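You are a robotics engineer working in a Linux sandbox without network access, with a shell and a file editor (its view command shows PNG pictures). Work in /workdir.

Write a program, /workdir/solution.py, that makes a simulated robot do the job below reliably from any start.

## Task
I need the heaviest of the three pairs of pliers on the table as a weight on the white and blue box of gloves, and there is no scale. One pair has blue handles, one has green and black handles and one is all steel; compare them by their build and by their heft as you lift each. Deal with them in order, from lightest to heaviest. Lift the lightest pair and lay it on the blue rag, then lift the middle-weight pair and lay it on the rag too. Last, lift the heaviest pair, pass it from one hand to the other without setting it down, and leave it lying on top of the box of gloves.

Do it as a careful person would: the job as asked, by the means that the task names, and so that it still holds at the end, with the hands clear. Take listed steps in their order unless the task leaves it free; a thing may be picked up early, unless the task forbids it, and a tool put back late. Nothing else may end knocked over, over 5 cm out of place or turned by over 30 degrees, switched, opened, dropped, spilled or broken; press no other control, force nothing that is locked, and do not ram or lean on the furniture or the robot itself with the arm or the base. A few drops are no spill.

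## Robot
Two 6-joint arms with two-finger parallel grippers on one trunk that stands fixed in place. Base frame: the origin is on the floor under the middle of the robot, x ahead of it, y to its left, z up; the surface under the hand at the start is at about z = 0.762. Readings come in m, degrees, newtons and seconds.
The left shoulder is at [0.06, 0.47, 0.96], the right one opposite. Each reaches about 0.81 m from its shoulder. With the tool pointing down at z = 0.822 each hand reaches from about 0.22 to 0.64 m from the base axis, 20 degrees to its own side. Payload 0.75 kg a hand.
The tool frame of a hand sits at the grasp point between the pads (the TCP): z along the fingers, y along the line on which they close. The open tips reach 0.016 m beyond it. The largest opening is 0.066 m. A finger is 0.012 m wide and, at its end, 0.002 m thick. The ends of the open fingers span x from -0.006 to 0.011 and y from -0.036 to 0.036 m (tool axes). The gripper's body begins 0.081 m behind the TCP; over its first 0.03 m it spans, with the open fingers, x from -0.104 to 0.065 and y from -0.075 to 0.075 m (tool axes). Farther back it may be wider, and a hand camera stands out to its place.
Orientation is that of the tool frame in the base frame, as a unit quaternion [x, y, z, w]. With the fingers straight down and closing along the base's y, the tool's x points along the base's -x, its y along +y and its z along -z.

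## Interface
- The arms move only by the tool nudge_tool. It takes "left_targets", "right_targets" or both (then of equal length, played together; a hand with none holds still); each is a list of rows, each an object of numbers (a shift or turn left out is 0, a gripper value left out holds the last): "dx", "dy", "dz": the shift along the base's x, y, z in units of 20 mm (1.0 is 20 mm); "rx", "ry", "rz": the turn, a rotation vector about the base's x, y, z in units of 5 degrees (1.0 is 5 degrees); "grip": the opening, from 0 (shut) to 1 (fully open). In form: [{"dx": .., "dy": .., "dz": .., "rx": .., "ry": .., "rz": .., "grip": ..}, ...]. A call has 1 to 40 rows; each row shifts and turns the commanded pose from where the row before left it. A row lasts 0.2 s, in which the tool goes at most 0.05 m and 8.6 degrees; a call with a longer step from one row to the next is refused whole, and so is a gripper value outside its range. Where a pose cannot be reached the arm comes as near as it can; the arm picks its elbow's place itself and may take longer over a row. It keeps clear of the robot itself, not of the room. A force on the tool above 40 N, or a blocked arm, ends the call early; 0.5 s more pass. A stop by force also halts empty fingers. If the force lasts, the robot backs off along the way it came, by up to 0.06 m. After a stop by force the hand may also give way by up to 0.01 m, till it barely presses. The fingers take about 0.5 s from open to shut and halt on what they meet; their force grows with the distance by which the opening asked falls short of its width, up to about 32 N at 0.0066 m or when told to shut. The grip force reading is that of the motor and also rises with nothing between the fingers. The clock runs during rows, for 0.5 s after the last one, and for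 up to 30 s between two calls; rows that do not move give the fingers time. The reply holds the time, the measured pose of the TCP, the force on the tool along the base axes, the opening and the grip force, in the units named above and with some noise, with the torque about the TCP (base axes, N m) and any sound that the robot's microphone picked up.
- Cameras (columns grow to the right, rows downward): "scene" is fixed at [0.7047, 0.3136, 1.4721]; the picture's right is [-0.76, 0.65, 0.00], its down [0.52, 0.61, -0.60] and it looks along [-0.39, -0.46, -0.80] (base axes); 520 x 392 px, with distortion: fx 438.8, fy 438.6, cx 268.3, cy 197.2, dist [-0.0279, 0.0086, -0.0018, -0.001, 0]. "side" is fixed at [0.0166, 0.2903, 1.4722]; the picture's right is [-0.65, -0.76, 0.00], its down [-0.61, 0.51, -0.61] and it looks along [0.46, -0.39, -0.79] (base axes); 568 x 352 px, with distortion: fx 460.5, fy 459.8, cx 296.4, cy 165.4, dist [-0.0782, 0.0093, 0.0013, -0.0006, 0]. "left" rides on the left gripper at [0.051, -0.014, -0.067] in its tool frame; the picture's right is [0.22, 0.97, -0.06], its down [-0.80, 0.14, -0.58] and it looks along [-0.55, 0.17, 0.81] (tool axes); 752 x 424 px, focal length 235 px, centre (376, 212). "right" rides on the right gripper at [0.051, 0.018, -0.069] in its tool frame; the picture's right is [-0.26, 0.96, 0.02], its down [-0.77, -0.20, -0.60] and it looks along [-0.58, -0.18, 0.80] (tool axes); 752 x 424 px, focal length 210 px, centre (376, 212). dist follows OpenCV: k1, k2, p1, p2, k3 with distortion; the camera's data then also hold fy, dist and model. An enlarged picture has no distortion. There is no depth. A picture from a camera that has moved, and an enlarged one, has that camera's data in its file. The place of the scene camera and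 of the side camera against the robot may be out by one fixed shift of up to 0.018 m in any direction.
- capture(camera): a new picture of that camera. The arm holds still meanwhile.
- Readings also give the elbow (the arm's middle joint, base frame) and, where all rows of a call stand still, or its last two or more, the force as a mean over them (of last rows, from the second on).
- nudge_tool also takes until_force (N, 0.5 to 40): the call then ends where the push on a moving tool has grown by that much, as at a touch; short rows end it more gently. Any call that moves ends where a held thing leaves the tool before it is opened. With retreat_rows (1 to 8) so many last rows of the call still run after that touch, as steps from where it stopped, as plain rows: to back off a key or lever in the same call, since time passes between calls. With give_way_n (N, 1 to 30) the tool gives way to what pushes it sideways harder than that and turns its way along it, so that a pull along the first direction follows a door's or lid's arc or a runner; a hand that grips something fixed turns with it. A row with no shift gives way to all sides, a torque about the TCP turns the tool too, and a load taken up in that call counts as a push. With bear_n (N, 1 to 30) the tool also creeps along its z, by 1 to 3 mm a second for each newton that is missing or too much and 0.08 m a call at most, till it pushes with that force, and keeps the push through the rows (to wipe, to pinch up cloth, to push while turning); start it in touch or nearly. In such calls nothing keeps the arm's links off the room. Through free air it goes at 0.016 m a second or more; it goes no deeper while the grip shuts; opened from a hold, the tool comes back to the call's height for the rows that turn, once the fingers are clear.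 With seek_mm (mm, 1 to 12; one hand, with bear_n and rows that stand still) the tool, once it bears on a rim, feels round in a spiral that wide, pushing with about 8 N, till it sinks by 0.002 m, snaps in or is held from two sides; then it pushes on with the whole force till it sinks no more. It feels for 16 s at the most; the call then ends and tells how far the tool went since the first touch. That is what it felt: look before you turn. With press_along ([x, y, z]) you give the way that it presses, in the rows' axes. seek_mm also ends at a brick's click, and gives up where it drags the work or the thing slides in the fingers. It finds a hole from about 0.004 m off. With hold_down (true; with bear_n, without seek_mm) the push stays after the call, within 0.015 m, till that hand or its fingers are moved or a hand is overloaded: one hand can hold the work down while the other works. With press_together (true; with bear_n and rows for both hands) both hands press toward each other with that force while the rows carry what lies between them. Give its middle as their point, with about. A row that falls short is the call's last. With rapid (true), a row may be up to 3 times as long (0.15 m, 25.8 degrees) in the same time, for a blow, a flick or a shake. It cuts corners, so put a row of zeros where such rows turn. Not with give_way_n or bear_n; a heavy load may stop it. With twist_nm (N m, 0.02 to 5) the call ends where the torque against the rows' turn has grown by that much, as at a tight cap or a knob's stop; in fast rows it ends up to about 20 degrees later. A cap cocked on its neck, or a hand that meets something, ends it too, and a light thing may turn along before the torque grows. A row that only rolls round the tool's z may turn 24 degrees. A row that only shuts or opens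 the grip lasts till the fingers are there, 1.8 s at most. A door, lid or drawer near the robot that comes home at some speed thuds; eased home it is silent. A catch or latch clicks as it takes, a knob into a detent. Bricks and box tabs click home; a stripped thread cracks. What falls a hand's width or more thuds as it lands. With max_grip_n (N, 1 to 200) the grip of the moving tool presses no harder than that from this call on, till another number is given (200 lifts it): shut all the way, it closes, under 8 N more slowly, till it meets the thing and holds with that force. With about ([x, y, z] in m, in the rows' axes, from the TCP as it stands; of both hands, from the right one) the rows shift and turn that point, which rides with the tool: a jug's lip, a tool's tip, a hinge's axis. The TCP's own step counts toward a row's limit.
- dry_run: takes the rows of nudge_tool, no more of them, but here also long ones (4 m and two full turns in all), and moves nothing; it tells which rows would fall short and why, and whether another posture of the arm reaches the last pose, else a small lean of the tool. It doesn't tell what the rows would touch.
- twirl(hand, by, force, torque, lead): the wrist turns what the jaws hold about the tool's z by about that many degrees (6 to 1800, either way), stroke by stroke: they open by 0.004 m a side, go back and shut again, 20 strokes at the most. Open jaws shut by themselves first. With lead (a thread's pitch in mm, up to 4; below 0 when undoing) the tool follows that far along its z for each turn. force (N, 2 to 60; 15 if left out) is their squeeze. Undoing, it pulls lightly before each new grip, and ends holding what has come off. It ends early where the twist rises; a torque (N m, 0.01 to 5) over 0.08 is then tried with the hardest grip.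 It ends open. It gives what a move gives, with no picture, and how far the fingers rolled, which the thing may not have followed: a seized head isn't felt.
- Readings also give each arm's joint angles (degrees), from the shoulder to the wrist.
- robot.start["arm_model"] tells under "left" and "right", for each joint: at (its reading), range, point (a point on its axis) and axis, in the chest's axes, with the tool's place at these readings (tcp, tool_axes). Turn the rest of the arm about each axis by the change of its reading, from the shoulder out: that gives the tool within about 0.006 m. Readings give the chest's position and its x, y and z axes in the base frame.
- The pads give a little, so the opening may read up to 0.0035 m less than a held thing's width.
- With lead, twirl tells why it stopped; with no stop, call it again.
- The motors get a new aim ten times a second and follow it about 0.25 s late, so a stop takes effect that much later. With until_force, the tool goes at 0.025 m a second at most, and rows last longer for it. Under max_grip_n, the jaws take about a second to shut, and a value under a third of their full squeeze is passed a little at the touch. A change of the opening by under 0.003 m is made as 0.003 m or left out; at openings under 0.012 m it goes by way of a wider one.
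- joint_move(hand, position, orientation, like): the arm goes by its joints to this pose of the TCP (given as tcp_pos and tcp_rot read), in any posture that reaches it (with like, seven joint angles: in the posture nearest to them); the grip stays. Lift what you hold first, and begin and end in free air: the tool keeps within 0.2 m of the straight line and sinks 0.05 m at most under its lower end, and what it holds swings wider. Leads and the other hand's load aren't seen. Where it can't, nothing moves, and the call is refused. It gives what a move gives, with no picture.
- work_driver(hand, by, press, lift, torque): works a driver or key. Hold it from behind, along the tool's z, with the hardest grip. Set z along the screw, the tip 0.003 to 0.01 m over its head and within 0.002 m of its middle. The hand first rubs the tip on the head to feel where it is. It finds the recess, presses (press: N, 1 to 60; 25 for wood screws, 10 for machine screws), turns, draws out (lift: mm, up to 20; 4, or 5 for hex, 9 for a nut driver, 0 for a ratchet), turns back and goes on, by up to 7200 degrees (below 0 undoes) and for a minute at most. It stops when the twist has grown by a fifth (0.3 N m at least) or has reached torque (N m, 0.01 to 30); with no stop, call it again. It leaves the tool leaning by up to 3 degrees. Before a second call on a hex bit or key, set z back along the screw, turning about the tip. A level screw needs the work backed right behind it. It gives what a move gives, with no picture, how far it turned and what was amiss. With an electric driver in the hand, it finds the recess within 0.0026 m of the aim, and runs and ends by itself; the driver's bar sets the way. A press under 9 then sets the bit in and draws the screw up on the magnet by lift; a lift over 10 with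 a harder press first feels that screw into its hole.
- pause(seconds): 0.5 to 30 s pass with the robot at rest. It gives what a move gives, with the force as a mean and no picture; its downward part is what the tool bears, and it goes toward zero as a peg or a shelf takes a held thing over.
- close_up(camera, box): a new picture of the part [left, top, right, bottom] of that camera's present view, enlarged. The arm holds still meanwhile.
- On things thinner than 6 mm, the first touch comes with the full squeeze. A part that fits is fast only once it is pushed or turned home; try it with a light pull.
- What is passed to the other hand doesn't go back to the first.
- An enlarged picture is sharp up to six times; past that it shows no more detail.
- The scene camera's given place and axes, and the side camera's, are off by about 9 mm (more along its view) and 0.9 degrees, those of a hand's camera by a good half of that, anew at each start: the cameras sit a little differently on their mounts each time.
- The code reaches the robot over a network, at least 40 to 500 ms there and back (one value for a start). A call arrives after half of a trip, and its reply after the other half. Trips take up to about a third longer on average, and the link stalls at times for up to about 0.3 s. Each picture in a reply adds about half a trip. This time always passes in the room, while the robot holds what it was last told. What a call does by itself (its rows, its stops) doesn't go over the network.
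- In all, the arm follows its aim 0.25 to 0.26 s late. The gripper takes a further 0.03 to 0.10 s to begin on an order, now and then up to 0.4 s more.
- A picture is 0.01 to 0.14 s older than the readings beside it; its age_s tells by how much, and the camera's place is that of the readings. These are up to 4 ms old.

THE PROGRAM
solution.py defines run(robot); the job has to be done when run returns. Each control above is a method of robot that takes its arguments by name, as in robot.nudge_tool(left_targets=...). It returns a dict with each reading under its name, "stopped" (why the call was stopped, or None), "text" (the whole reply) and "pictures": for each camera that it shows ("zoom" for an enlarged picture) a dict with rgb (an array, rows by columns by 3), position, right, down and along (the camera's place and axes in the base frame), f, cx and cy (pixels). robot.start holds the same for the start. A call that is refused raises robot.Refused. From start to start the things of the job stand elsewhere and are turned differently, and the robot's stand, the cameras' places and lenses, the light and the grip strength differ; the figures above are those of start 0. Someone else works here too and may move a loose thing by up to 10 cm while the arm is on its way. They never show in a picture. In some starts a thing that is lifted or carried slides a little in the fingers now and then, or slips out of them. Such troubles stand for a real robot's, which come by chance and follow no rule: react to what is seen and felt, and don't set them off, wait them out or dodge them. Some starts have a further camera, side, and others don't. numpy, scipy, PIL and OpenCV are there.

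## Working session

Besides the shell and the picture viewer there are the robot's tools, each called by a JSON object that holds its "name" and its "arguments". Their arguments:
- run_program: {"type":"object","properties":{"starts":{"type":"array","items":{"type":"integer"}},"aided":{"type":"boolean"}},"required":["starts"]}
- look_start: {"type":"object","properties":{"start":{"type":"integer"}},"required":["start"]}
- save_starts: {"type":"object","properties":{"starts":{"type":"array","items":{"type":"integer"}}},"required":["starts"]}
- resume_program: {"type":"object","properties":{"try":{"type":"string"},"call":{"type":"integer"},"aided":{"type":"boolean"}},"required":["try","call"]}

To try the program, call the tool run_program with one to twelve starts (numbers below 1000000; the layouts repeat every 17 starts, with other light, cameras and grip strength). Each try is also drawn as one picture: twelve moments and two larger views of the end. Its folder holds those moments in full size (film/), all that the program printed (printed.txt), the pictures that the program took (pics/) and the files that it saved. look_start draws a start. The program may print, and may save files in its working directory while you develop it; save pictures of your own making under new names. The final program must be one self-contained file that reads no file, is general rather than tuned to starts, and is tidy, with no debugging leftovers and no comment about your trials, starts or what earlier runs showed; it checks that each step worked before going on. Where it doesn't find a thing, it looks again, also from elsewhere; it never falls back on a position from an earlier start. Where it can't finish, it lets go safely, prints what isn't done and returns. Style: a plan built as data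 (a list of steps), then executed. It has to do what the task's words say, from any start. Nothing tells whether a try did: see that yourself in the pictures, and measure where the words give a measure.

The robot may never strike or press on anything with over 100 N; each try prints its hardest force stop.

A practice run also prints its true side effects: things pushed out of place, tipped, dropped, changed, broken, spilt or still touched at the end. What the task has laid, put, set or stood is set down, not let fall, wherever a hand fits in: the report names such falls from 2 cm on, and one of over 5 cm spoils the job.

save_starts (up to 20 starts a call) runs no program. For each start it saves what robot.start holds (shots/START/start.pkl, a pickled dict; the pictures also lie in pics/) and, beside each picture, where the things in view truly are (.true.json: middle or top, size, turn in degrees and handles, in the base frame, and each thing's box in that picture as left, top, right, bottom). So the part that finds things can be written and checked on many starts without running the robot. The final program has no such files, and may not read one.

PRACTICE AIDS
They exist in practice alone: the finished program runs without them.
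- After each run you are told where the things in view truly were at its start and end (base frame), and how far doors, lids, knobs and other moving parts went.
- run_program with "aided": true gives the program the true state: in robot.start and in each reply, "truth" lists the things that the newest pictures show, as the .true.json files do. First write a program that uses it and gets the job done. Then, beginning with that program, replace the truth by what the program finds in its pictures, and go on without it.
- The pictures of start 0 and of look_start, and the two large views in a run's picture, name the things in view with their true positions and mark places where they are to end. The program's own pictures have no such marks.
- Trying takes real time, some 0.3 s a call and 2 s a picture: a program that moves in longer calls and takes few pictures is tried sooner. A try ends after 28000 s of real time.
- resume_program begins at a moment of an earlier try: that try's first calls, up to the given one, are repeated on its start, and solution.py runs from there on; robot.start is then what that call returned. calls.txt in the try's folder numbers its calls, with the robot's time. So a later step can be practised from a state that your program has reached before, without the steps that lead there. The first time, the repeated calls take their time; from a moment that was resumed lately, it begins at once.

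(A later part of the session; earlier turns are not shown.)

{"name": "run_program", "arguments": {"starts": [73,74,76,77,79,82], "aided": true}}

```text
start 73: the program ran to its end; ended at 400 s after 234 calls; force stops 0; side effects: none; picture: runs/015_start73/film.png
truly, at the start (base frame, m): small blue pliers middle [0.335, 0.073, 0.769], turned -163.0 degrees; blue rag middle [0.332, 0.274, 0.768], its own corners [[0.238, 0.339, 0.768], [0.267, 0.184, 0.768], [0.422, 0.212, 0.771], [0.393, 0.366, 0.768]], 100% lying open; green handled pliers middle [0.264, 0.118, 0.77], turned -172.0 degrees; multitool pliers middle [0.455, 0.1, 0.773], turned 107.0 degrees; box of nitrile gloves middle [0.368, -0.088, 0.798], turned 20.0 degrees; cleaner spray middle [0.629, 0.377, 0.877], turned -158.0 degrees; cleaner spray trigger middle [0.658, 0.389, 0.945], turned to -0.0 degrees (shut 0.0, open 20.0); small blue pliers handle middle [0.33, 0.061, 0.769], turned to 0.0 degrees (shut 0.0, open 32.0); green handled pliers handle middle [0.257, 0.105, 0.77], turned to 0.0 degrees (shut 0.0, open 32.0); multitool handle middle [0.495, 0.136, 0.773], turned to 0.0 degrees (shut 42.0, open 0.0); jar lid middle [0.638, 0.157, 0.86], turned -130.0 degrees; oil bottle cap middle [0.765, 0.35, 0.862], turned -48.0 degrees; waste oil jar middle [0.638, 0.157, 0.814], turned -130.0 degrees; folded used tissue middle [0.378, -0.263, 0.769], its own corners [[0.369, -0.23, 0.767], [0.367, -0.231, 0.768], [0.367, -0.232, 0.768], [0.37, -0.231, 0.769]], 29% lying open; medium flat screwdriver bit middle [0.454, -0.211, 0.77], turned 139.0 degrees; reel oil bottle middle [0.765, 0.35, 0.815], turned -48.0 degrees
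truly, at the end (base frame, m): small blue pliers middle [0.366, 0.277, 0.773], turned 104.0 degrees; blue rag middle [0.33, 0.277, 0.768], its own corners [[0.236, 0.342, 0.768], [0.266, 0.192, 0.768], [0.416, 0.214, 0.771], [0.392, 0.365, 0.768]], 100% lying open; green handled pliers middle [0.306, 0.271, 0.774], turned 96.0 degrees; multitool pliers middle [0.369, -0.115, 0.839], turned 41.0 degrees; box of nitrile gloves middle [0.369, -0.087, 0.798], turned 20.0 degrees; red screwdriver middle [0.362, -0.473, 0.773], turned -174.0 degrees; greasy tissue wad middle [0.327, -0.446, 0.77]; greasy tissue shred middle [0.291, -0.426, 0.77], turned -125.0 degrees; sandpaper strip middle [0.306, -0.456, 0.767], turned -121.0 degrees; sandpaper strip middle [0.301, -0.493, 0.767], turned -50.0 degrees; sandpaper strip middle [0.286, -0.498, 0.767], turned -97.0 degrees; sandpaper strip middle [0.311, -0.499, 0.767], turned -159.0 degrees; sandpaper strip middle [0.339, -0.425, 0.767], turned -133.0 degrees; greasy tissue shred middle [0.366, -0.431, 0.77], turned -167.0 degrees; sandpaper strip middle [0.301, -0.51, 0.767], turned -96.0 degrees; sandpaper strip middle [0.282, -0.51, 0.767], turned -56.0 degrees
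truly, parts that move: cleaner spray trigger turns from 0 (shut) to 20 (open) degrees: -0 at the start, -0 to -0 on the way, -0 at the end; small blue pliers handle turns from 0 (shut) to 32 (open) degrees: 0 at the start, 0 to 0 on the way, -0 at the end; green handled pliers handle turns from 0 (shut) to 32 (open) degrees: 0 at the start, 0 to 0 on the way, -0 at the end; multitool handle turns from 42 (shut) to 0 (open) degrees: 0 at the start, 0 to 0.1 on the way, 0.1 at the end; black reel crank turns from 0 (shut) to 360 (open) degrees: 0 at the start, 0 to 0 on the way, 0 at the end; black reel bail turns from 0 (shut) to 100 (open) degrees: 0 at the start, 0 to 0 on the way, 0 at the end; black reel drag knob turns from 0 (shut) to 270 (open) degrees: 90 at the start, 90 to 90 on the way, 90 at the end; black reel spool turns from 0 (shut) to 360 (open) degrees: -0 at the start, -0 to -0 on the way, -0 at the end

start 74: the program ran to its end; ended at 476 s after 307 calls; force stops 0; side effects: none; picture: runs/015_start74/film.png
truly, at the start (base frame, m): small blue pliers middle [0.402, 0.061, 0.767], turned -152.0 degrees; blue rag middle [0.46, 0.218, 0.766], its own corners [[0.375, 0.295, 0.766], [0.384, 0.137, 0.766], [0.538, 0.144, 0.768], [0.532, 0.3, 0.766]], 100% lying open; green handled pliers middle [0.442, -0.013, 0.768], turned 5.0 degrees; multitool pliers middle [0.626, 0.097, 0.771], turned -167.0 degrees; box of nitrile gloves middle [0.517, -0.139, 0.796], turned 168.0 degrees; green handled pliers handle middle [0.45, -0.001, 0.768], turned to 0.0 degrees (shut 0.0, open 32.0); small blue pliers handle middle [0.399, 0.048, 0.767], turned to 0.0 degrees (shut 0.0, open 32.0); folded used tissue middle [0.434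, -0.32, 0.767], its own corners [[0.43, -0.287, 0.765], [0.427, -0.288, 0.766], [0.427, -0.288, 0.766], [0.43, -0.288, 0.767]], 29% lying open; multitool handle middle [0.593, 0.139, 0.771], turned to 0.0 degrees (shut 42.0, open 0.0); medium flat screwdriver bit middle [0.516, -0.28, 0.768], turned 131.0 degrees; cleaner spray trigger middle [0.712, 0.288, 0.943], turned to -0.0 degrees (shut 0.0, open 20.0); large cross screwdriver bit middle [0.522, -0.305, 0.768], turned -178.0 degrees; bit extension middle [0.536, -0.306, 0.769], turned -91.0 degrees; open reel housing middle [0.486, -0.38, 0.774], turned -119.0 degrees; black reel crank middle [0.656, -0.185, 0.774], turned to 0.0 degrees (shut 0.0, open 360.0); sandpaper sheet middle [0.602, -0.277, 0.763], its own corners [[0.604, -0.22, 0.763], [0.545, -0.278, 0.763], [0.6, -0.334, 0.763], [0.659, -0.275, 0.763]], 100% lying open
truly, at the end (base frame, m): small blue pliers middle [0.428, 0.213, 0.771], turned -68.0 degrees; blue rag middle [0.458, 0.214, 0.766], its own corners [[0.375, 0.29, 0.766], [0.386, 0.133, 0.766], [0.536, 0.144, 0.77], [0.532, 0.294, 0.766]], 99% lying open; green handled pliers middle [0.487, 0.218, 0.772], turned 100.0 degrees; multitool pliers middle [0.499, -0.156, 0.837], turned 14.0 degrees; box of nitrile gloves middle [0.517, -0.14, 0.796], turned 169.0 degrees; greasy tissue shred middle [0.327, -0.471, 0.768], turned -133.0 degrees; greasy tissue wad middle [0.359, -0.496, 0.768]; sandpaper strip middle [0.337, -0.502, 0.765], turned -129.0 degrees; red screwdriver middle [0.39, -0.527, 0.771], turned 178.0 degrees; sandpaper strip middle [0.374, -0.476, 0.765], turned -141.0 degrees; greasy tissue shred middle [0.387, -0.454, 0.768], turned -176.0 degrees; greasy tissue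 shred middle [0.4, -0.486, 0.768], turned -174.0 degrees; sandpaper strip middle [0.327, -0.539, 0.766], turned -57.0 degrees; sandpaper strip middle [0.311, -0.542, 0.765], turned -105.0 degrees; sandpaper strip middle [0.336, -0.546, 0.765], turned -166.0 degrees; sandpaper strip middle [0.306, -0.553, 0.766], turned -64.0 degrees
truly, parts that move: green handled pliers handle turns from 0 (shut) to 32 (open) degrees: 0 at the start, 0 to 6.4 on the way, -0 at the end; small blue pliers handle turns from 0 (shut) to 32 (open) degrees: 0 at the start, 0 to 0 on the way, 0 at the end; multitool handle turns from 42 (shut) to 0 (open) degrees: 0 at the start, 0 to 42 on the way, 31.7 at the end; cleaner spray trigger turns from 0 (shut) to 20 (open) degrees: -0 at the start, -0 to -0 on the way, -0 at the end; black reel crank turns from 0 (shut) to 360 (open) degrees: 0 at the start, 0 to 0 on the way, 0 at the end; black reel bail turns from 0 (shut) to 100 (open) degrees: 0 at the start, 0 to 0 on the way, 0 at the end; black reel rotor turns from 0 (shut) to 360 (open) degrees: 0 at the start, 0 to 0 on the way, 0 at the end; black reel spool turns from 0 (shut) to 360 (open) degrees: -0 at the start, -0 to -0 on the way, -0 at the end

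start 76: the program ran to its end; ended at 2002 s after 648 calls; force stops 0; side effects: green pliers was dropped, not set down; picture: runs/015_start76/film.png
truly, at the start (base frame, m): small blue pliers middle [0.422, 0.064, 0.769], turned -110.0 degrees; blue rag middle [0.402, 0.216, 0.768], its own corners [[0.313, 0.288, 0.768], [0.33, 0.132, 0.768], [0.486, 0.146, 0.771], [0.47, 0.302, 0.769]], 100% lying open; green handled pliers middle [0.309, 0.051, 0.77], turned 45.0 degrees; multitool pliers middle [0.589, -0.004, 0.773], turned 105.0 degrees; box of nitrile gloves middle [0.361, -0.129, 0.798], turned 35.0 degrees; green handled pliers handle middle [0.307, 0.065, 0.77], turned to 0.0 degrees (shut 0.0, open 32.0); small blue pliers handle middle [0.428, 0.052, 0.769], turned to 0.0 degrees (shut 0.0, open 32.0); cleaner spray trigger middle [0.591, 0.323, 0.946], turned to -0.0 degrees (shut 0.0, open 20.0); medium flat screwdriver bit middle [0.482, -0.278, 0.77], turned 134.0 degrees; cleaner spray middle [0.607, 0.296, 0.878], turned -59.0 degrees; folded used tissue middle [0.402, -0.323, 0.77], its own corners [[0.396, -0.29, 0.768], [0.393, -0.291, 0.768], [0.393, -0.291, 0.768], [0.396, -0.291, 0.769]], 29% lying open; large cross screwdriver bit middle [0.489, -0.303, 0.77], turned -176.0 degrees; bit extension middle [0.503, -0.304, 0.772], turned -88.0 degrees; black reel crank middle [0.617, -0.163, 0.777], turned to 0.0 degrees (shut 0.0, open 360.0); sandpaper sheet middle [0.567, -0.271, 0.765], its own corners [[0.566, -0.214, 0.765], [0.51, -0.276, 0.765], [0.568, -0.328, 0.765], [0.624, -0.267, 0.765]], 100% lying open; multitool handle middle [0.631, 0.03, 0.773], turned to 0.0 degrees (shut 42.0, open 0.0)
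truly, at the end (base frame, m): small blue pliers middle [0.398, 0.242, 0.774], turned -13.0 degrees; blue rag middle [0.398, 0.214, 0.769], its own corners [[0.313, 0.286, 0.768], [0.327, 0.129, 0.769], [0.482, 0.147, 0.772], [0.464, 0.301, 0.769]], 100% lying open; green handled pliers middle [0.365, 0.487, 0.01], turned -146.0 degrees; multitool pliers middle [0.589, -0.004, 0.773], turned 105.0 degrees; box of nitrile gloves middle [0.361, -0.129, 0.798], turned 35.0 degrees; greasy tissue shred middle [0.302, -0.479, 0.77], turned -130.0 degrees; greasy tissue wad middle [0.335, -0.502, 0.77]; greasy tissue shred middle [0.362, -0.459, 0.77], turned -173.0 degrees; red screwdriver middle [0.368, -0.531, 0.774], turned -179.0 degrees; sandpaper strip middle [0.349, -0.481, 0.767], turned -138.0 degrees; sandpaper strip middle [0.314, -0.509, 0.767], turned -126.0 degrees; greasy tissue shred middle [0.376, -0.49, 0.771], turned -172.0 degrees; aluminium work tray middle [0.39, -0.442, 0.778], turned -90.0 degrees; greasy tissue shred middle [0.398, -0.445, 0.769], turned 163.0 degrees; sandpaper strip middle [0.306, -0.546, 0.768], turned -54.0 degrees; long bamboo skewer middle [0.366, -0.533, 0.769], turned -153.0 degrees
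truly, parts that move: green handled pliers handle turns from 0 (shut) to 32 (open) degrees: 0 at the start, 0 to 0 on the way, -0 at the end; small blue pliers handle turns from 0 (shut) to 32 (open) degrees: 0 at the start, 0 to 0 on the way, -0 at the end; cleaner spray trigger turns from 0 (shut) to 20 (open) degrees: -0 at the start, -0 to -0 on the way, -0 at the end; black reel crank turns from 0 (shut) to 360 (open) degrees: 0 at the start, 0 to 0 on the way, 0 at the end; multitool handle turns from 42 (shut) to 0 (open) degrees: 0 at the start, 0 to 0 on the way, 0 at the end; black reel bail turns from 0 (shut) to 100 (open) degrees: 0 at the start, 0 to 0 on the way, 0 at the end; black reel drag knob turns from 0 (shut) to 270 (open) degrees: 90 at the start, 90 to 90 on the way, 90 at the end; black reel spool turns from 0 (shut) to 360 (open) degrees: -0 at the start, -0 to -0 on the way, -0 at the end

start 77: the program ran to its end; ended at 2310 s after 776 calls; force stops 0; side effects: none; picture: runs/015_start77/film.png
truly, at the start (base frame, m): small blue pliers middle [0.392, 0.038, 0.759], turned 76.0 degrees; blue rag middle [0.408, 0.185, 0.759], its own corners [[0.315, 0.252, 0.759], [0.34, 0.096, 0.759], [0.495, 0.119, 0.762], [0.47, 0.274, 0.759]], 100% lying open; green handled pliers middle [0.334, 0.025, 0.76], turned -109.0 degrees; multitool pliers middle [0.58, 0.104, 0.764], turned 122.0 degrees; box of nitrile gloves middle [0.501, -0.142, 0.789], turned -2.0 degrees; cleaner spray trigger middle [0.641, 0.264, 0.936], turned to -0.0 degrees (shut 0.0, open 20.0); cleaner spray middle [0.616, 0.245, 0.868], turned -143.0 degrees; green handled pliers handle middle [0.342, 0.013, 0.76], turned to 0.0 degrees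 (shut 0.0, open 32.0); small blue pliers handle middle [0.384, 0.049, 0.759], turned to 0.0 degrees (shut 0.0, open 32.0); folded used tissue middle [0.438, -0.354, 0.76], its own corners [[0.431, -0.321, 0.758], [0.428, -0.322, 0.758], [0.428, -0.322, 0.759], [0.431, -0.322, 0.759]], 29% lying open; multitool handle middle [0.609, 0.149, 0.764], turned to 0.0 degrees (shut 42.0, open 0.0); medium flat screwdriver bit middle [0.516, -0.304, 0.761], turned 137.0 degrees; large cross screwdriver bit middle [0.524, -0.329, 0.761], turned -172.0 degrees; bit extension middle [0.538, -0.329, 0.762], turned -85.0 degrees; open reel housing middle [0.496, -0.407, 0.766], turned -113.0 degrees; sandpaper sheet middle [0.6, -0.292, 0.756], its own corners [[0.596, -0.236, 0.756], [0.544, -0.3, 0.756], [0.605, -0.349, 0.756], [0.657, -0.285, 0.756]], 100% lying open
truly, at the end (base frame, m): small blue pliers middle [0.427, 0.176, 0.764], turned -94.0 degrees; blue rag middle [0.401, 0.179, 0.759], its own corners [[0.312, 0.248, 0.759], [0.334, 0.093, 0.759], [0.486, 0.111, 0.761], [0.468, 0.263, 0.759]], 100% lying open; green handled pliers middle [0.372, 0.181, 0.764], turned 100.0 degrees; multitool pliers middle [0.477, 0.068, 0.767], turned -68.0 degrees; box of nitrile gloves middle [0.501, -0.142, 0.789], turned -2.0 degrees; greasy tissue shred middle [0.347, -0.515, 0.76], turned -127.0 degrees; greasy tissue shred middle [0.406, -0.491, 0.761], turned -170.0 degrees; greasy tissue wad middle [0.382, -0.536, 0.761]; sandpaper strip middle [0.395, -0.514, 0.758], turned -135.0 degrees; sandpaper strip middle [0.361, -0.544, 0.758], turned -123.0 degrees; aluminium work tray middle [0.434, -0.473, 0.768], turned -87.0 degrees; greasy tissue shred middle [0.441,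 -0.476, 0.759], turned 166.0 degrees; greasy tissue shred middle [0.422, -0.522, 0.761], turned -168.0 degrees; red screwdriver middle [0.416, -0.564, 0.764], turned -176.0 degrees; sandpaper strip middle [0.355, -0.582, 0.758], turned -51.0 degrees; sandpaper strip middle [0.339, -0.587, 0.758], turned -99.0 degrees
truly, parts that move: cleaner spray trigger turns from 0 (shut) to 20 (open) degrees: -0 at the start, -0 to -0 on the way, -0 at the end; green handled pliers handle turns from 0 (shut) to 32 (open) degrees: 0 at the start, 0 to 0 on the way, 0 at the end; small blue pliers handle turns from 0 (shut) to 32 (open) degrees: 0 at the start, 0 to 0 on the way, 0 at the end; multitool handle turns from 42 (shut) to 0 (open) degrees: 0 at the start, 0 to 42 on the way, 42 at the end; black reel crank turns from 0 (shut) to 360 (open) degrees: 0 at the start, 0 to 0 on the way, 0 at the end; black reel bail turns from 0 (shut) to 100 (open) degrees: 0 at the start, 0 to 0 on the way, 0 at the end; black reel rotor turns from 0 (shut) to 360 (open) degrees: 0 at the start, 0 to 0 on the way, 0 at the end; blue banded reel crank turns from 0 (shut) to 360 (open) degrees: 0 at the start, 0 to 0 on the way, 0 at the end

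start 79: the program ran to its end; ended at 514 s after 328 calls; force stops 0; side effects: green pliers was dropped, not set down; picture: runs/015_start79/film.png
truly, at the start (base frame, m): small blue pliers middle [0.415, 0.0, 0.768], turned 78.0 degrees; blue rag middle [0.44, 0.199, 0.768], its own corners [[0.357, 0.278, 0.768], [0.362, 0.121, 0.768], [0.519, 0.123, 0.771], [0.514, 0.28, 0.768]], 100% lying open; green handled pliers middle [0.464, 0.035, 0.769], turned 82.0 degrees; multitool pliers middle [0.575, 0.044, 0.773], turned 108.0 degrees; box of nitrile gloves middle [0.426, -0.155, 0.798], turned 165.0 degrees; small blue pliers handle middle [0.407, 0.011, 0.769], turned to 0.0 degrees (shut 0.0, open 32.0); medium flat screwdriver bit middle [0.485, -0.299, 0.77], turned 130.0 degrees; green handled pliers handle middle [0.454, 0.045, 0.769], turned to 0.0 degrees (shut 0.0, open 32.0); folded used tissue middle [0.402, -0.338, 0.769], its own corners [[0.398, -0.305, 0.767], [0.395, -0.305, 0.767], [0.395, -0.306, 0.768], [0.398, -0.306, 0.768]], 29% lying open; large cross screwdriver bit middle [0.49, -0.324, 0.77], turned -180.0 degrees; bit extension middle [0.504, -0.326, 0.771], turned -92.0 degrees; sandpaper sheet middle [0.57, -0.298, 0.765], its own corners [[0.573, -0.241, 0.765], [0.513, -0.299, 0.765], [0.567, -0.355, 0.765], [0.627, -0.298, 0.765]], 100% lying open; multitool handle middle [0.614, 0.081, 0.773], turned to 0.0 degrees (shut 42.0, open 0.0); open reel housing middle [0.452, -0.399, 0.775], turned -120.0 degrees; cleaner spray middle [0.738, 0.23, 0.877], turned -134.0 degrees; cleaner spray trigger middle [0.759, 0.252, 0.945], turned to -0.0 degrees (shut 0.0, open 20.0)
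truly, at the end (base frame, m): small blue pliers middle [0.464, 0.199, 0.773], turned -89.0 degrees; blue rag middle [0.434, 0.2, 0.768], its own corners [[0.35, 0.278, 0.768], [0.36, 0.124, 0.768], [0.513, 0.125, 0.772], [0.502, 0.28, 0.768]], 99% lying open; green handled pliers middle [0.405, 0.181, 0.773], turned -74.0 degrees; multitool pliers middle [0.424, -0.138, 0.839], turned -44.0 degrees; box of nitrile gloves middle [0.426, -0.155, 0.798], turned 165.0 degrees; greasy tissue shred middle [0.29, -0.486, 0.77], turned -134.0 degrees; greasy tissue shred middle [0.351, -0.471, 0.77], turned -177.0 degrees; greasy tissue wad middle [0.322, -0.511, 0.77]; sandpaper strip middle [0.338, -0.492, 0.767], turned -142.0 degrees; aluminium work tray middle [0.381, -0.456, 0.777], turned -94.0 degrees; sandpaper strip middle [0.3, -0.517, 0.767], turned -130.0 degrees; greasy tissue shred middle [0.364, -0.503, 0.77], turned -176.0 degrees; red screwdriver middle [0.352, -0.544, 0.773], turned 177.0 degrees; greasy tissue shred middle [0.389, -0.46, 0.768], turned 159.0 degrees; sandpaper strip middle [0.383, -0.493, 0.767], turned -163.0 degrees; sandpaper strip middle [0.289, -0.554, 0.767], turned -59.0 degrees
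truly, parts that move: small blue pliers handle turns from 0 (shut) to 32 (open) degrees: 0 at the start, 0 to 0 on the way, 0 at the end; green handled pliers handle turns from 0 (shut) to 32 (open) degrees: 0 at the start, 0 to 0.1 on the way, 0 at the end; multitool handle turns from 42 (shut) to 0 (open) degrees: 0 at the start, 0 to 42 on the way, 38 at the end; cleaner spray trigger turns from 0 (shut) to 20 (open) degrees: -0 at the start, -0 to -0 on the way, -0 at the end; black reel crank turns from 0 (shut) to 360 (open) degrees: 0 at the start, 0 to 0 on the way, 0 at the end; black reel drag knob turns from 0 (shut) to 270 (open) degrees: 90 at the start, 90 to 90 on the way, 90 at the end; black reel bail turns from 0 (shut) to 100 (open) degrees: 0 at the start, 0 to 0 on the way, 0 at the end; black reel spool turns from 0 (shut) to 360 (open) degrees: -0 at the start, -0 to -0 on the way, -0 at the end

start 82: the program ran to its end; ended at 2627 s after 775 calls; force stops 0; side effects: multitool on the floor; multitool was dropped, not set down; picture: runs/015_start82/film.png
truly, at the start (base frame, m): small blue pliers middle [0.423, 0.009, 0.766], turned -93.0 degrees; blue rag middle [0.407, 0.173, 0.765], its own corners [[0.324, 0.252, 0.765], [0.329, 0.094, 0.765], [0.485, 0.097, 0.768], [0.481, 0.254, 0.765]], 100% lying open; green handled pliers middle [0.317, 0.021, 0.766], turned -12.0 degrees; multitool pliers middle [0.561, 0.085, 0.77], turned -92.0 degrees; box of nitrile gloves middle [0.39, -0.145, 0.795], turned -3.0 degrees; small blue pliers handle middle [0.433, 0.0, 0.766], turned to 0.0 degrees (shut 0.0, open 32.0); green handled pliers handle middle [0.328, 0.03, 0.766], turned to 0.0 degrees (shut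 0.0, open 32.0); medium flat screwdriver bit middle [0.451, -0.326, 0.767], turned 130.0 degrees; large cross screwdriver bit middle [0.456, -0.351, 0.767], turned -180.0 degrees; bit extension middle [0.47, -0.353, 0.768], turned -92.0 degrees; folded used tissue middle [0.368, -0.365, 0.766], its own corners [[0.364, -0.332, 0.764], [0.362, -0.332, 0.764], [0.361, -0.332, 0.765], [0.364, -0.332, 0.765]], 29% lying open; multitool handle middle [0.511, 0.064, 0.77], turned to 0.0 degrees (shut 42.0, open 0.0); black reel crank middle [0.59, -0.281, 0.773], turned to 0.0 degrees (shut 0.0, open 360.0); sandpaper sheet middle [0.536, -0.325, 0.762], its own corners [[0.54, -0.268, 0.762], [0.479, -0.325, 0.762], [0.533, -0.382, 0.762], [0.593, -0.324, 0.762]], 100% lying open; greasy tissue shred middle [0.523, -0.369, 0.763], turned -8.0 degrees; black reel middle [0.645, -0.296, 0.811], turned 39.0 degrees
truly, at the end (base frame, m): small blue pliers middle [0.411, 0.196, 0.77], turned 168.0 degrees; blue rag middle [0.408, 0.173, 0.765], its own corners [[0.328, 0.248, 0.765], [0.334, 0.092, 0.765], [0.482, 0.101, 0.767], [0.479, 0.253, 0.765]], 98% lying open; green handled pliers middle [0.418, 0.139, 0.77], turned 2.0 degrees; multitool pliers middle [0.37, -0.06, 0.01], turned 25.0 degrees; box of nitrile gloves middle [0.39, -0.145, 0.795], turned -3.0 degrees; greasy tissue shred middle [0.318, -0.497, 0.767], turned -177.0 degrees; aluminium work tray middle [0.348, -0.482, 0.774], turned -94.0 degrees; greasy tissue shred middle [0.355, -0.487, 0.765], turned 159.0 degrees; greasy tissue shred middle [0.257, -0.513, 0.767], turned -134.0 degrees; sandpaper strip middle [0.304, -0.519, 0.764], turned -142.0 degrees; greasy tissue wad middle [0.288, -0.538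, 0.767]; greasy tissue shred middle [0.33, -0.529, 0.767], turned -176.0 degrees; sandpaper strip middle [0.349, -0.52, 0.764], turned -163.0 degrees; sandpaper strip middle [0.266, -0.544, 0.764], turned -130.0 degrees; red screwdriver middle [0.319, -0.57, 0.77], turned 177.0 degrees; spool shaft middle [0.363, -0.53, 0.766], turned -144.0 degrees
truly, parts that move: small blue pliers handle turns from 0 (shut) to 32 (open) degrees: 0 at the start, 0 to 0 on the way, -0 at the end; green handled pliers handle turns from 0 (shut) to 32 (open) degrees: 0 at the start, 0 to 0 on the way, -0 at the end; multitool handle turns from 42 (shut) to 0 (open) degrees: 0 at the start, 0 to 0 on the way, -0 at the end; black reel crank turns from 0 (shut) to 360 (open) degrees: 0 at the start, 0 to 0 on the way, 0 at the end; cleaner spray trigger turns from 0 (shut) to 20 (open) degrees: -0 at the start, -0 to -0 on the way, -0 at the end; black reel bail turns from 0 (shut) to 100 (open) degrees: 0 at the start, 0 to 0 on the way, 0 at the end; black reel rotor turns from 0 (shut) to 360 (open) degrees: 0 at the start, 0 to 0 on the way, 0 at the end; black rotor bail turns from 0 (shut) to 100 (open) degrees: -0 at the start, -0 to -0 on the way, -0 at the end
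```

```bash
cd /workdir && ls && wc -l src/* && cat build.sh sm.sh sh.sh && cat dev_drop.py dev_move.py dev_tail.py
```

```text
an1.py
an2.py
an3.py
an4.py
an5.py
an6.py
build.sh
dev_drop.py
dev_move.py
dev_tail.py
e1.py
e2.py
e3.py
e4.py
e5.py
ed.py
exp1.py
exp2.py
fe.py
fingerfit.py
jt.py
lib0.py
lk.py
lk2.py
mont.py
off.py
pics
runs
sh.sh
shots
sm.sh
solution.py
src
start0
summ.py
summ2.py
t1.py
t10.py
t11.py
t12.py
t13.py
t14.py
t15.py
t16.py
t17.py
t18.py
t19.py
t2.py
t20.py
t21.py
t22.py
t23.py
t24.py
t25.py
t26.py
t27.py
t3.py
t4.py
t5.py
t6.py
t7.py
t8.py
t9.py
tr.py
v
   90 src/p0_head.py
  223 src/p1_shapes.py
  470 src/p2_vision.py
  240 src/p3_arm.py
  255 src/p4_world.py
  226 src/p5_choice.py
  488 src/p6_job.py
 1992 total
#!/bin/bash
cd /workdir
if [ "$1" = final ]; then cat src/p*.py | grep -v '# DEV$' > solution.py; else cat src/p*.py dev_tail.py > solution.py; fi
python3 -c "import runpy; runpy.run_path('solution.py')" && wc -l solution.py
#!/bin/bash
for d in runs/$1*; do echo "== $d: $(grep Heft $d/dev.txt | sed 's/.*about //; s/ N, which//; s/ their build.//; s/ fits//' | tr '\n' ' ') $(grep 'real s' $d/dev.txt)"; grep 'While\|Not done\|Shifting' $d/dev.txt | sed 's/While trying to //' | cut -c1-170; done
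#!/bin/bash
awk -F'[][]' -v a=$3 -v b=$4 '$2>=a && $2<=b' runs/$1_start$2/dev.txt | grep -v "heft\|${5:-settle}" | cut -c1-200; echo


_follow, _drops = Arm.follow, []
def _follow2(arm, path, pace=1.0):
    if arm.load and len(path) > 8:
        name = next(n for n in PLIERS if arm.load.shape in SHAPES[n])
        rng = np.random.default_rng(int(abs(path[-1][0, 3]) * 1e7))
        key = (name, arm.side) if name == STEEL else 'small'
        if key not in _drops and sum(k != 'small' for k in _drops) < 1 and rng.random() < {BLUE: 0.3, GREEN: 0.7, STEEL: 0.45 if arm.side == 'left' else 1}[name]:
            _drops.append(key); k = int(len(path) * rng.uniform(0.45, 1))
            _follow(arm, path[:k], pace)
            print('   DROP', name, arm.side, arm.pose[:3, 3])
            arm.robot.nudge_tool(**{arm.side + '_targets': [{'grip': (arm.opening + 0.007) / 0.066}, {}, {}, {}]})
            arm.robot.nudge_tool(**{arm.side + '_targets': [{'grip': 0}]})
            path = path[k:]
    _follow(arm, path, pace)
Arm.follow = _follow2


_rank, _lay, _done = Job.rank, Job.lay, set()
def _mislead(job, name):
    if name in _done: return
    _done.add(name)
    w = job.world; rng = np.random.default_rng(int(w.table * 1e7) + len(_done)); t = w.things[name]
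    for _ in range(200):
        a, r = rng.uniform(0, 6.28), rng.uniform(0.05, 0.1)
        c = t.middle * (1, 1, 0)
        new = t.moved(shift(*(c + (r * np.cos(a), r * np.sin(a), 0))) @ turn('z', rng.uniform(-.5, .5)) @ shift(*-c))
        if not 0.3 < new.middle[0] < 0.56: continue
        if name not in PLIERS or (w.room(new.balls_in_place()) > 0.04 and w.room_among_pliers(new.balls_in_place(), name) > 0.02): break
    print('   MISLEAD', name, new.middle - t.middle)
    w.things[name] = new
def _rank2(job):
    _rank(job)
    for n in PLIERS: _mislead(job, n)
def _lay2(job, rank, support):
    _mislead(job, support)
    _lay(job, rank, support)
PLAN[:] = [(t, {_rank: _rank2, _lay: _lay2}.get(f, f), *a) for t, f, *a in PLAN]


def describe(g):
    return 'at %.0f,%.0f lean %.0f cant %.0f half %d spare %.0f camx %.1f' % (*g.pose[:2, 3] * 1000, np.degrees(np.arcsin(-g.pose[2, 0])), np.degrees(np.arcsin(g.entry[2, 1])), g.half, (g.opening - g.width) * 1000, g.pose[0, 0])
LOOKS = []
def note_look(view, like, seen, hand):
    def pack(s):
        return s and (next((n, v.index(s.shape)) for n, v in SHAPES.items() if s.shape in v), s.pose, s.size, s.hinge, s.match, s.shown)
    LOOKS.append((len(CALLS) - 1, view.pose, np.packbits(view.clear > 0), pack(like), pack(seen), hand))
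    print('   look', pack(like)[0], seen and (np.round(np.r_[carry(inverse(like.pose), seen.middle[None])[0] - like.own_middle(), step_between(shift(), inverse(like.pose) @ seen.pose)[3:]] / np.repeat([MM, DEG], 3), 1), 'hinge %.0f m %.2f sh %.2f' % (seen.hinge / DEG, seen.match, seen.shown)))

_near, _inhand, _support = find_near, find_in_hand, find_support
def find_support(like, view):
    seen = _support(like, view); note_look(view, like, seen, None); return seen
def find_near(like, view, tip=0.0):
    seen = _near(like, view, tip); note_look(view, like, seen, None); return seen
def find_in_hand(like, view, hand, half):
    seen = _inhand(like, view, hand, half); note_look(view, like, seen, hand); return seen

_run = run
def run(robot):
    import pickle, time
    np.set_printoptions(precision=4, suppress=True, linewidth=200)
    log = []
    class Spy:
        start = robot.start
        Refused = robot.Refused
        def __getattr__(self, name):
            def call(**kw):
                try:
                    reply = getattr(robot, name)(**kw)
                except robot.Refused as e:
                    log.append((name, kw, str(e))); raise
                log.append((name, kw, reply))
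                return reply
            return call
    globals()['CALLS'] = log
    out = open('dev.txt', 'w')
    import builtins
    globals()['print'] = lambda *a, **k: builtins.print(f'[{len(log)}]', *a, file=out, flush=True)
    t0 = time.time()
    try:
        _run(Spy())
    finally:
        print('real s', round(time.time() - t0), 'cpu', round(time.process_time()))
        pickle.dump(LOOKS, open('looks.pkl', 'wb'))
        pickle.dump((robot.start, log), open('log.pkl', 'wb'))
```

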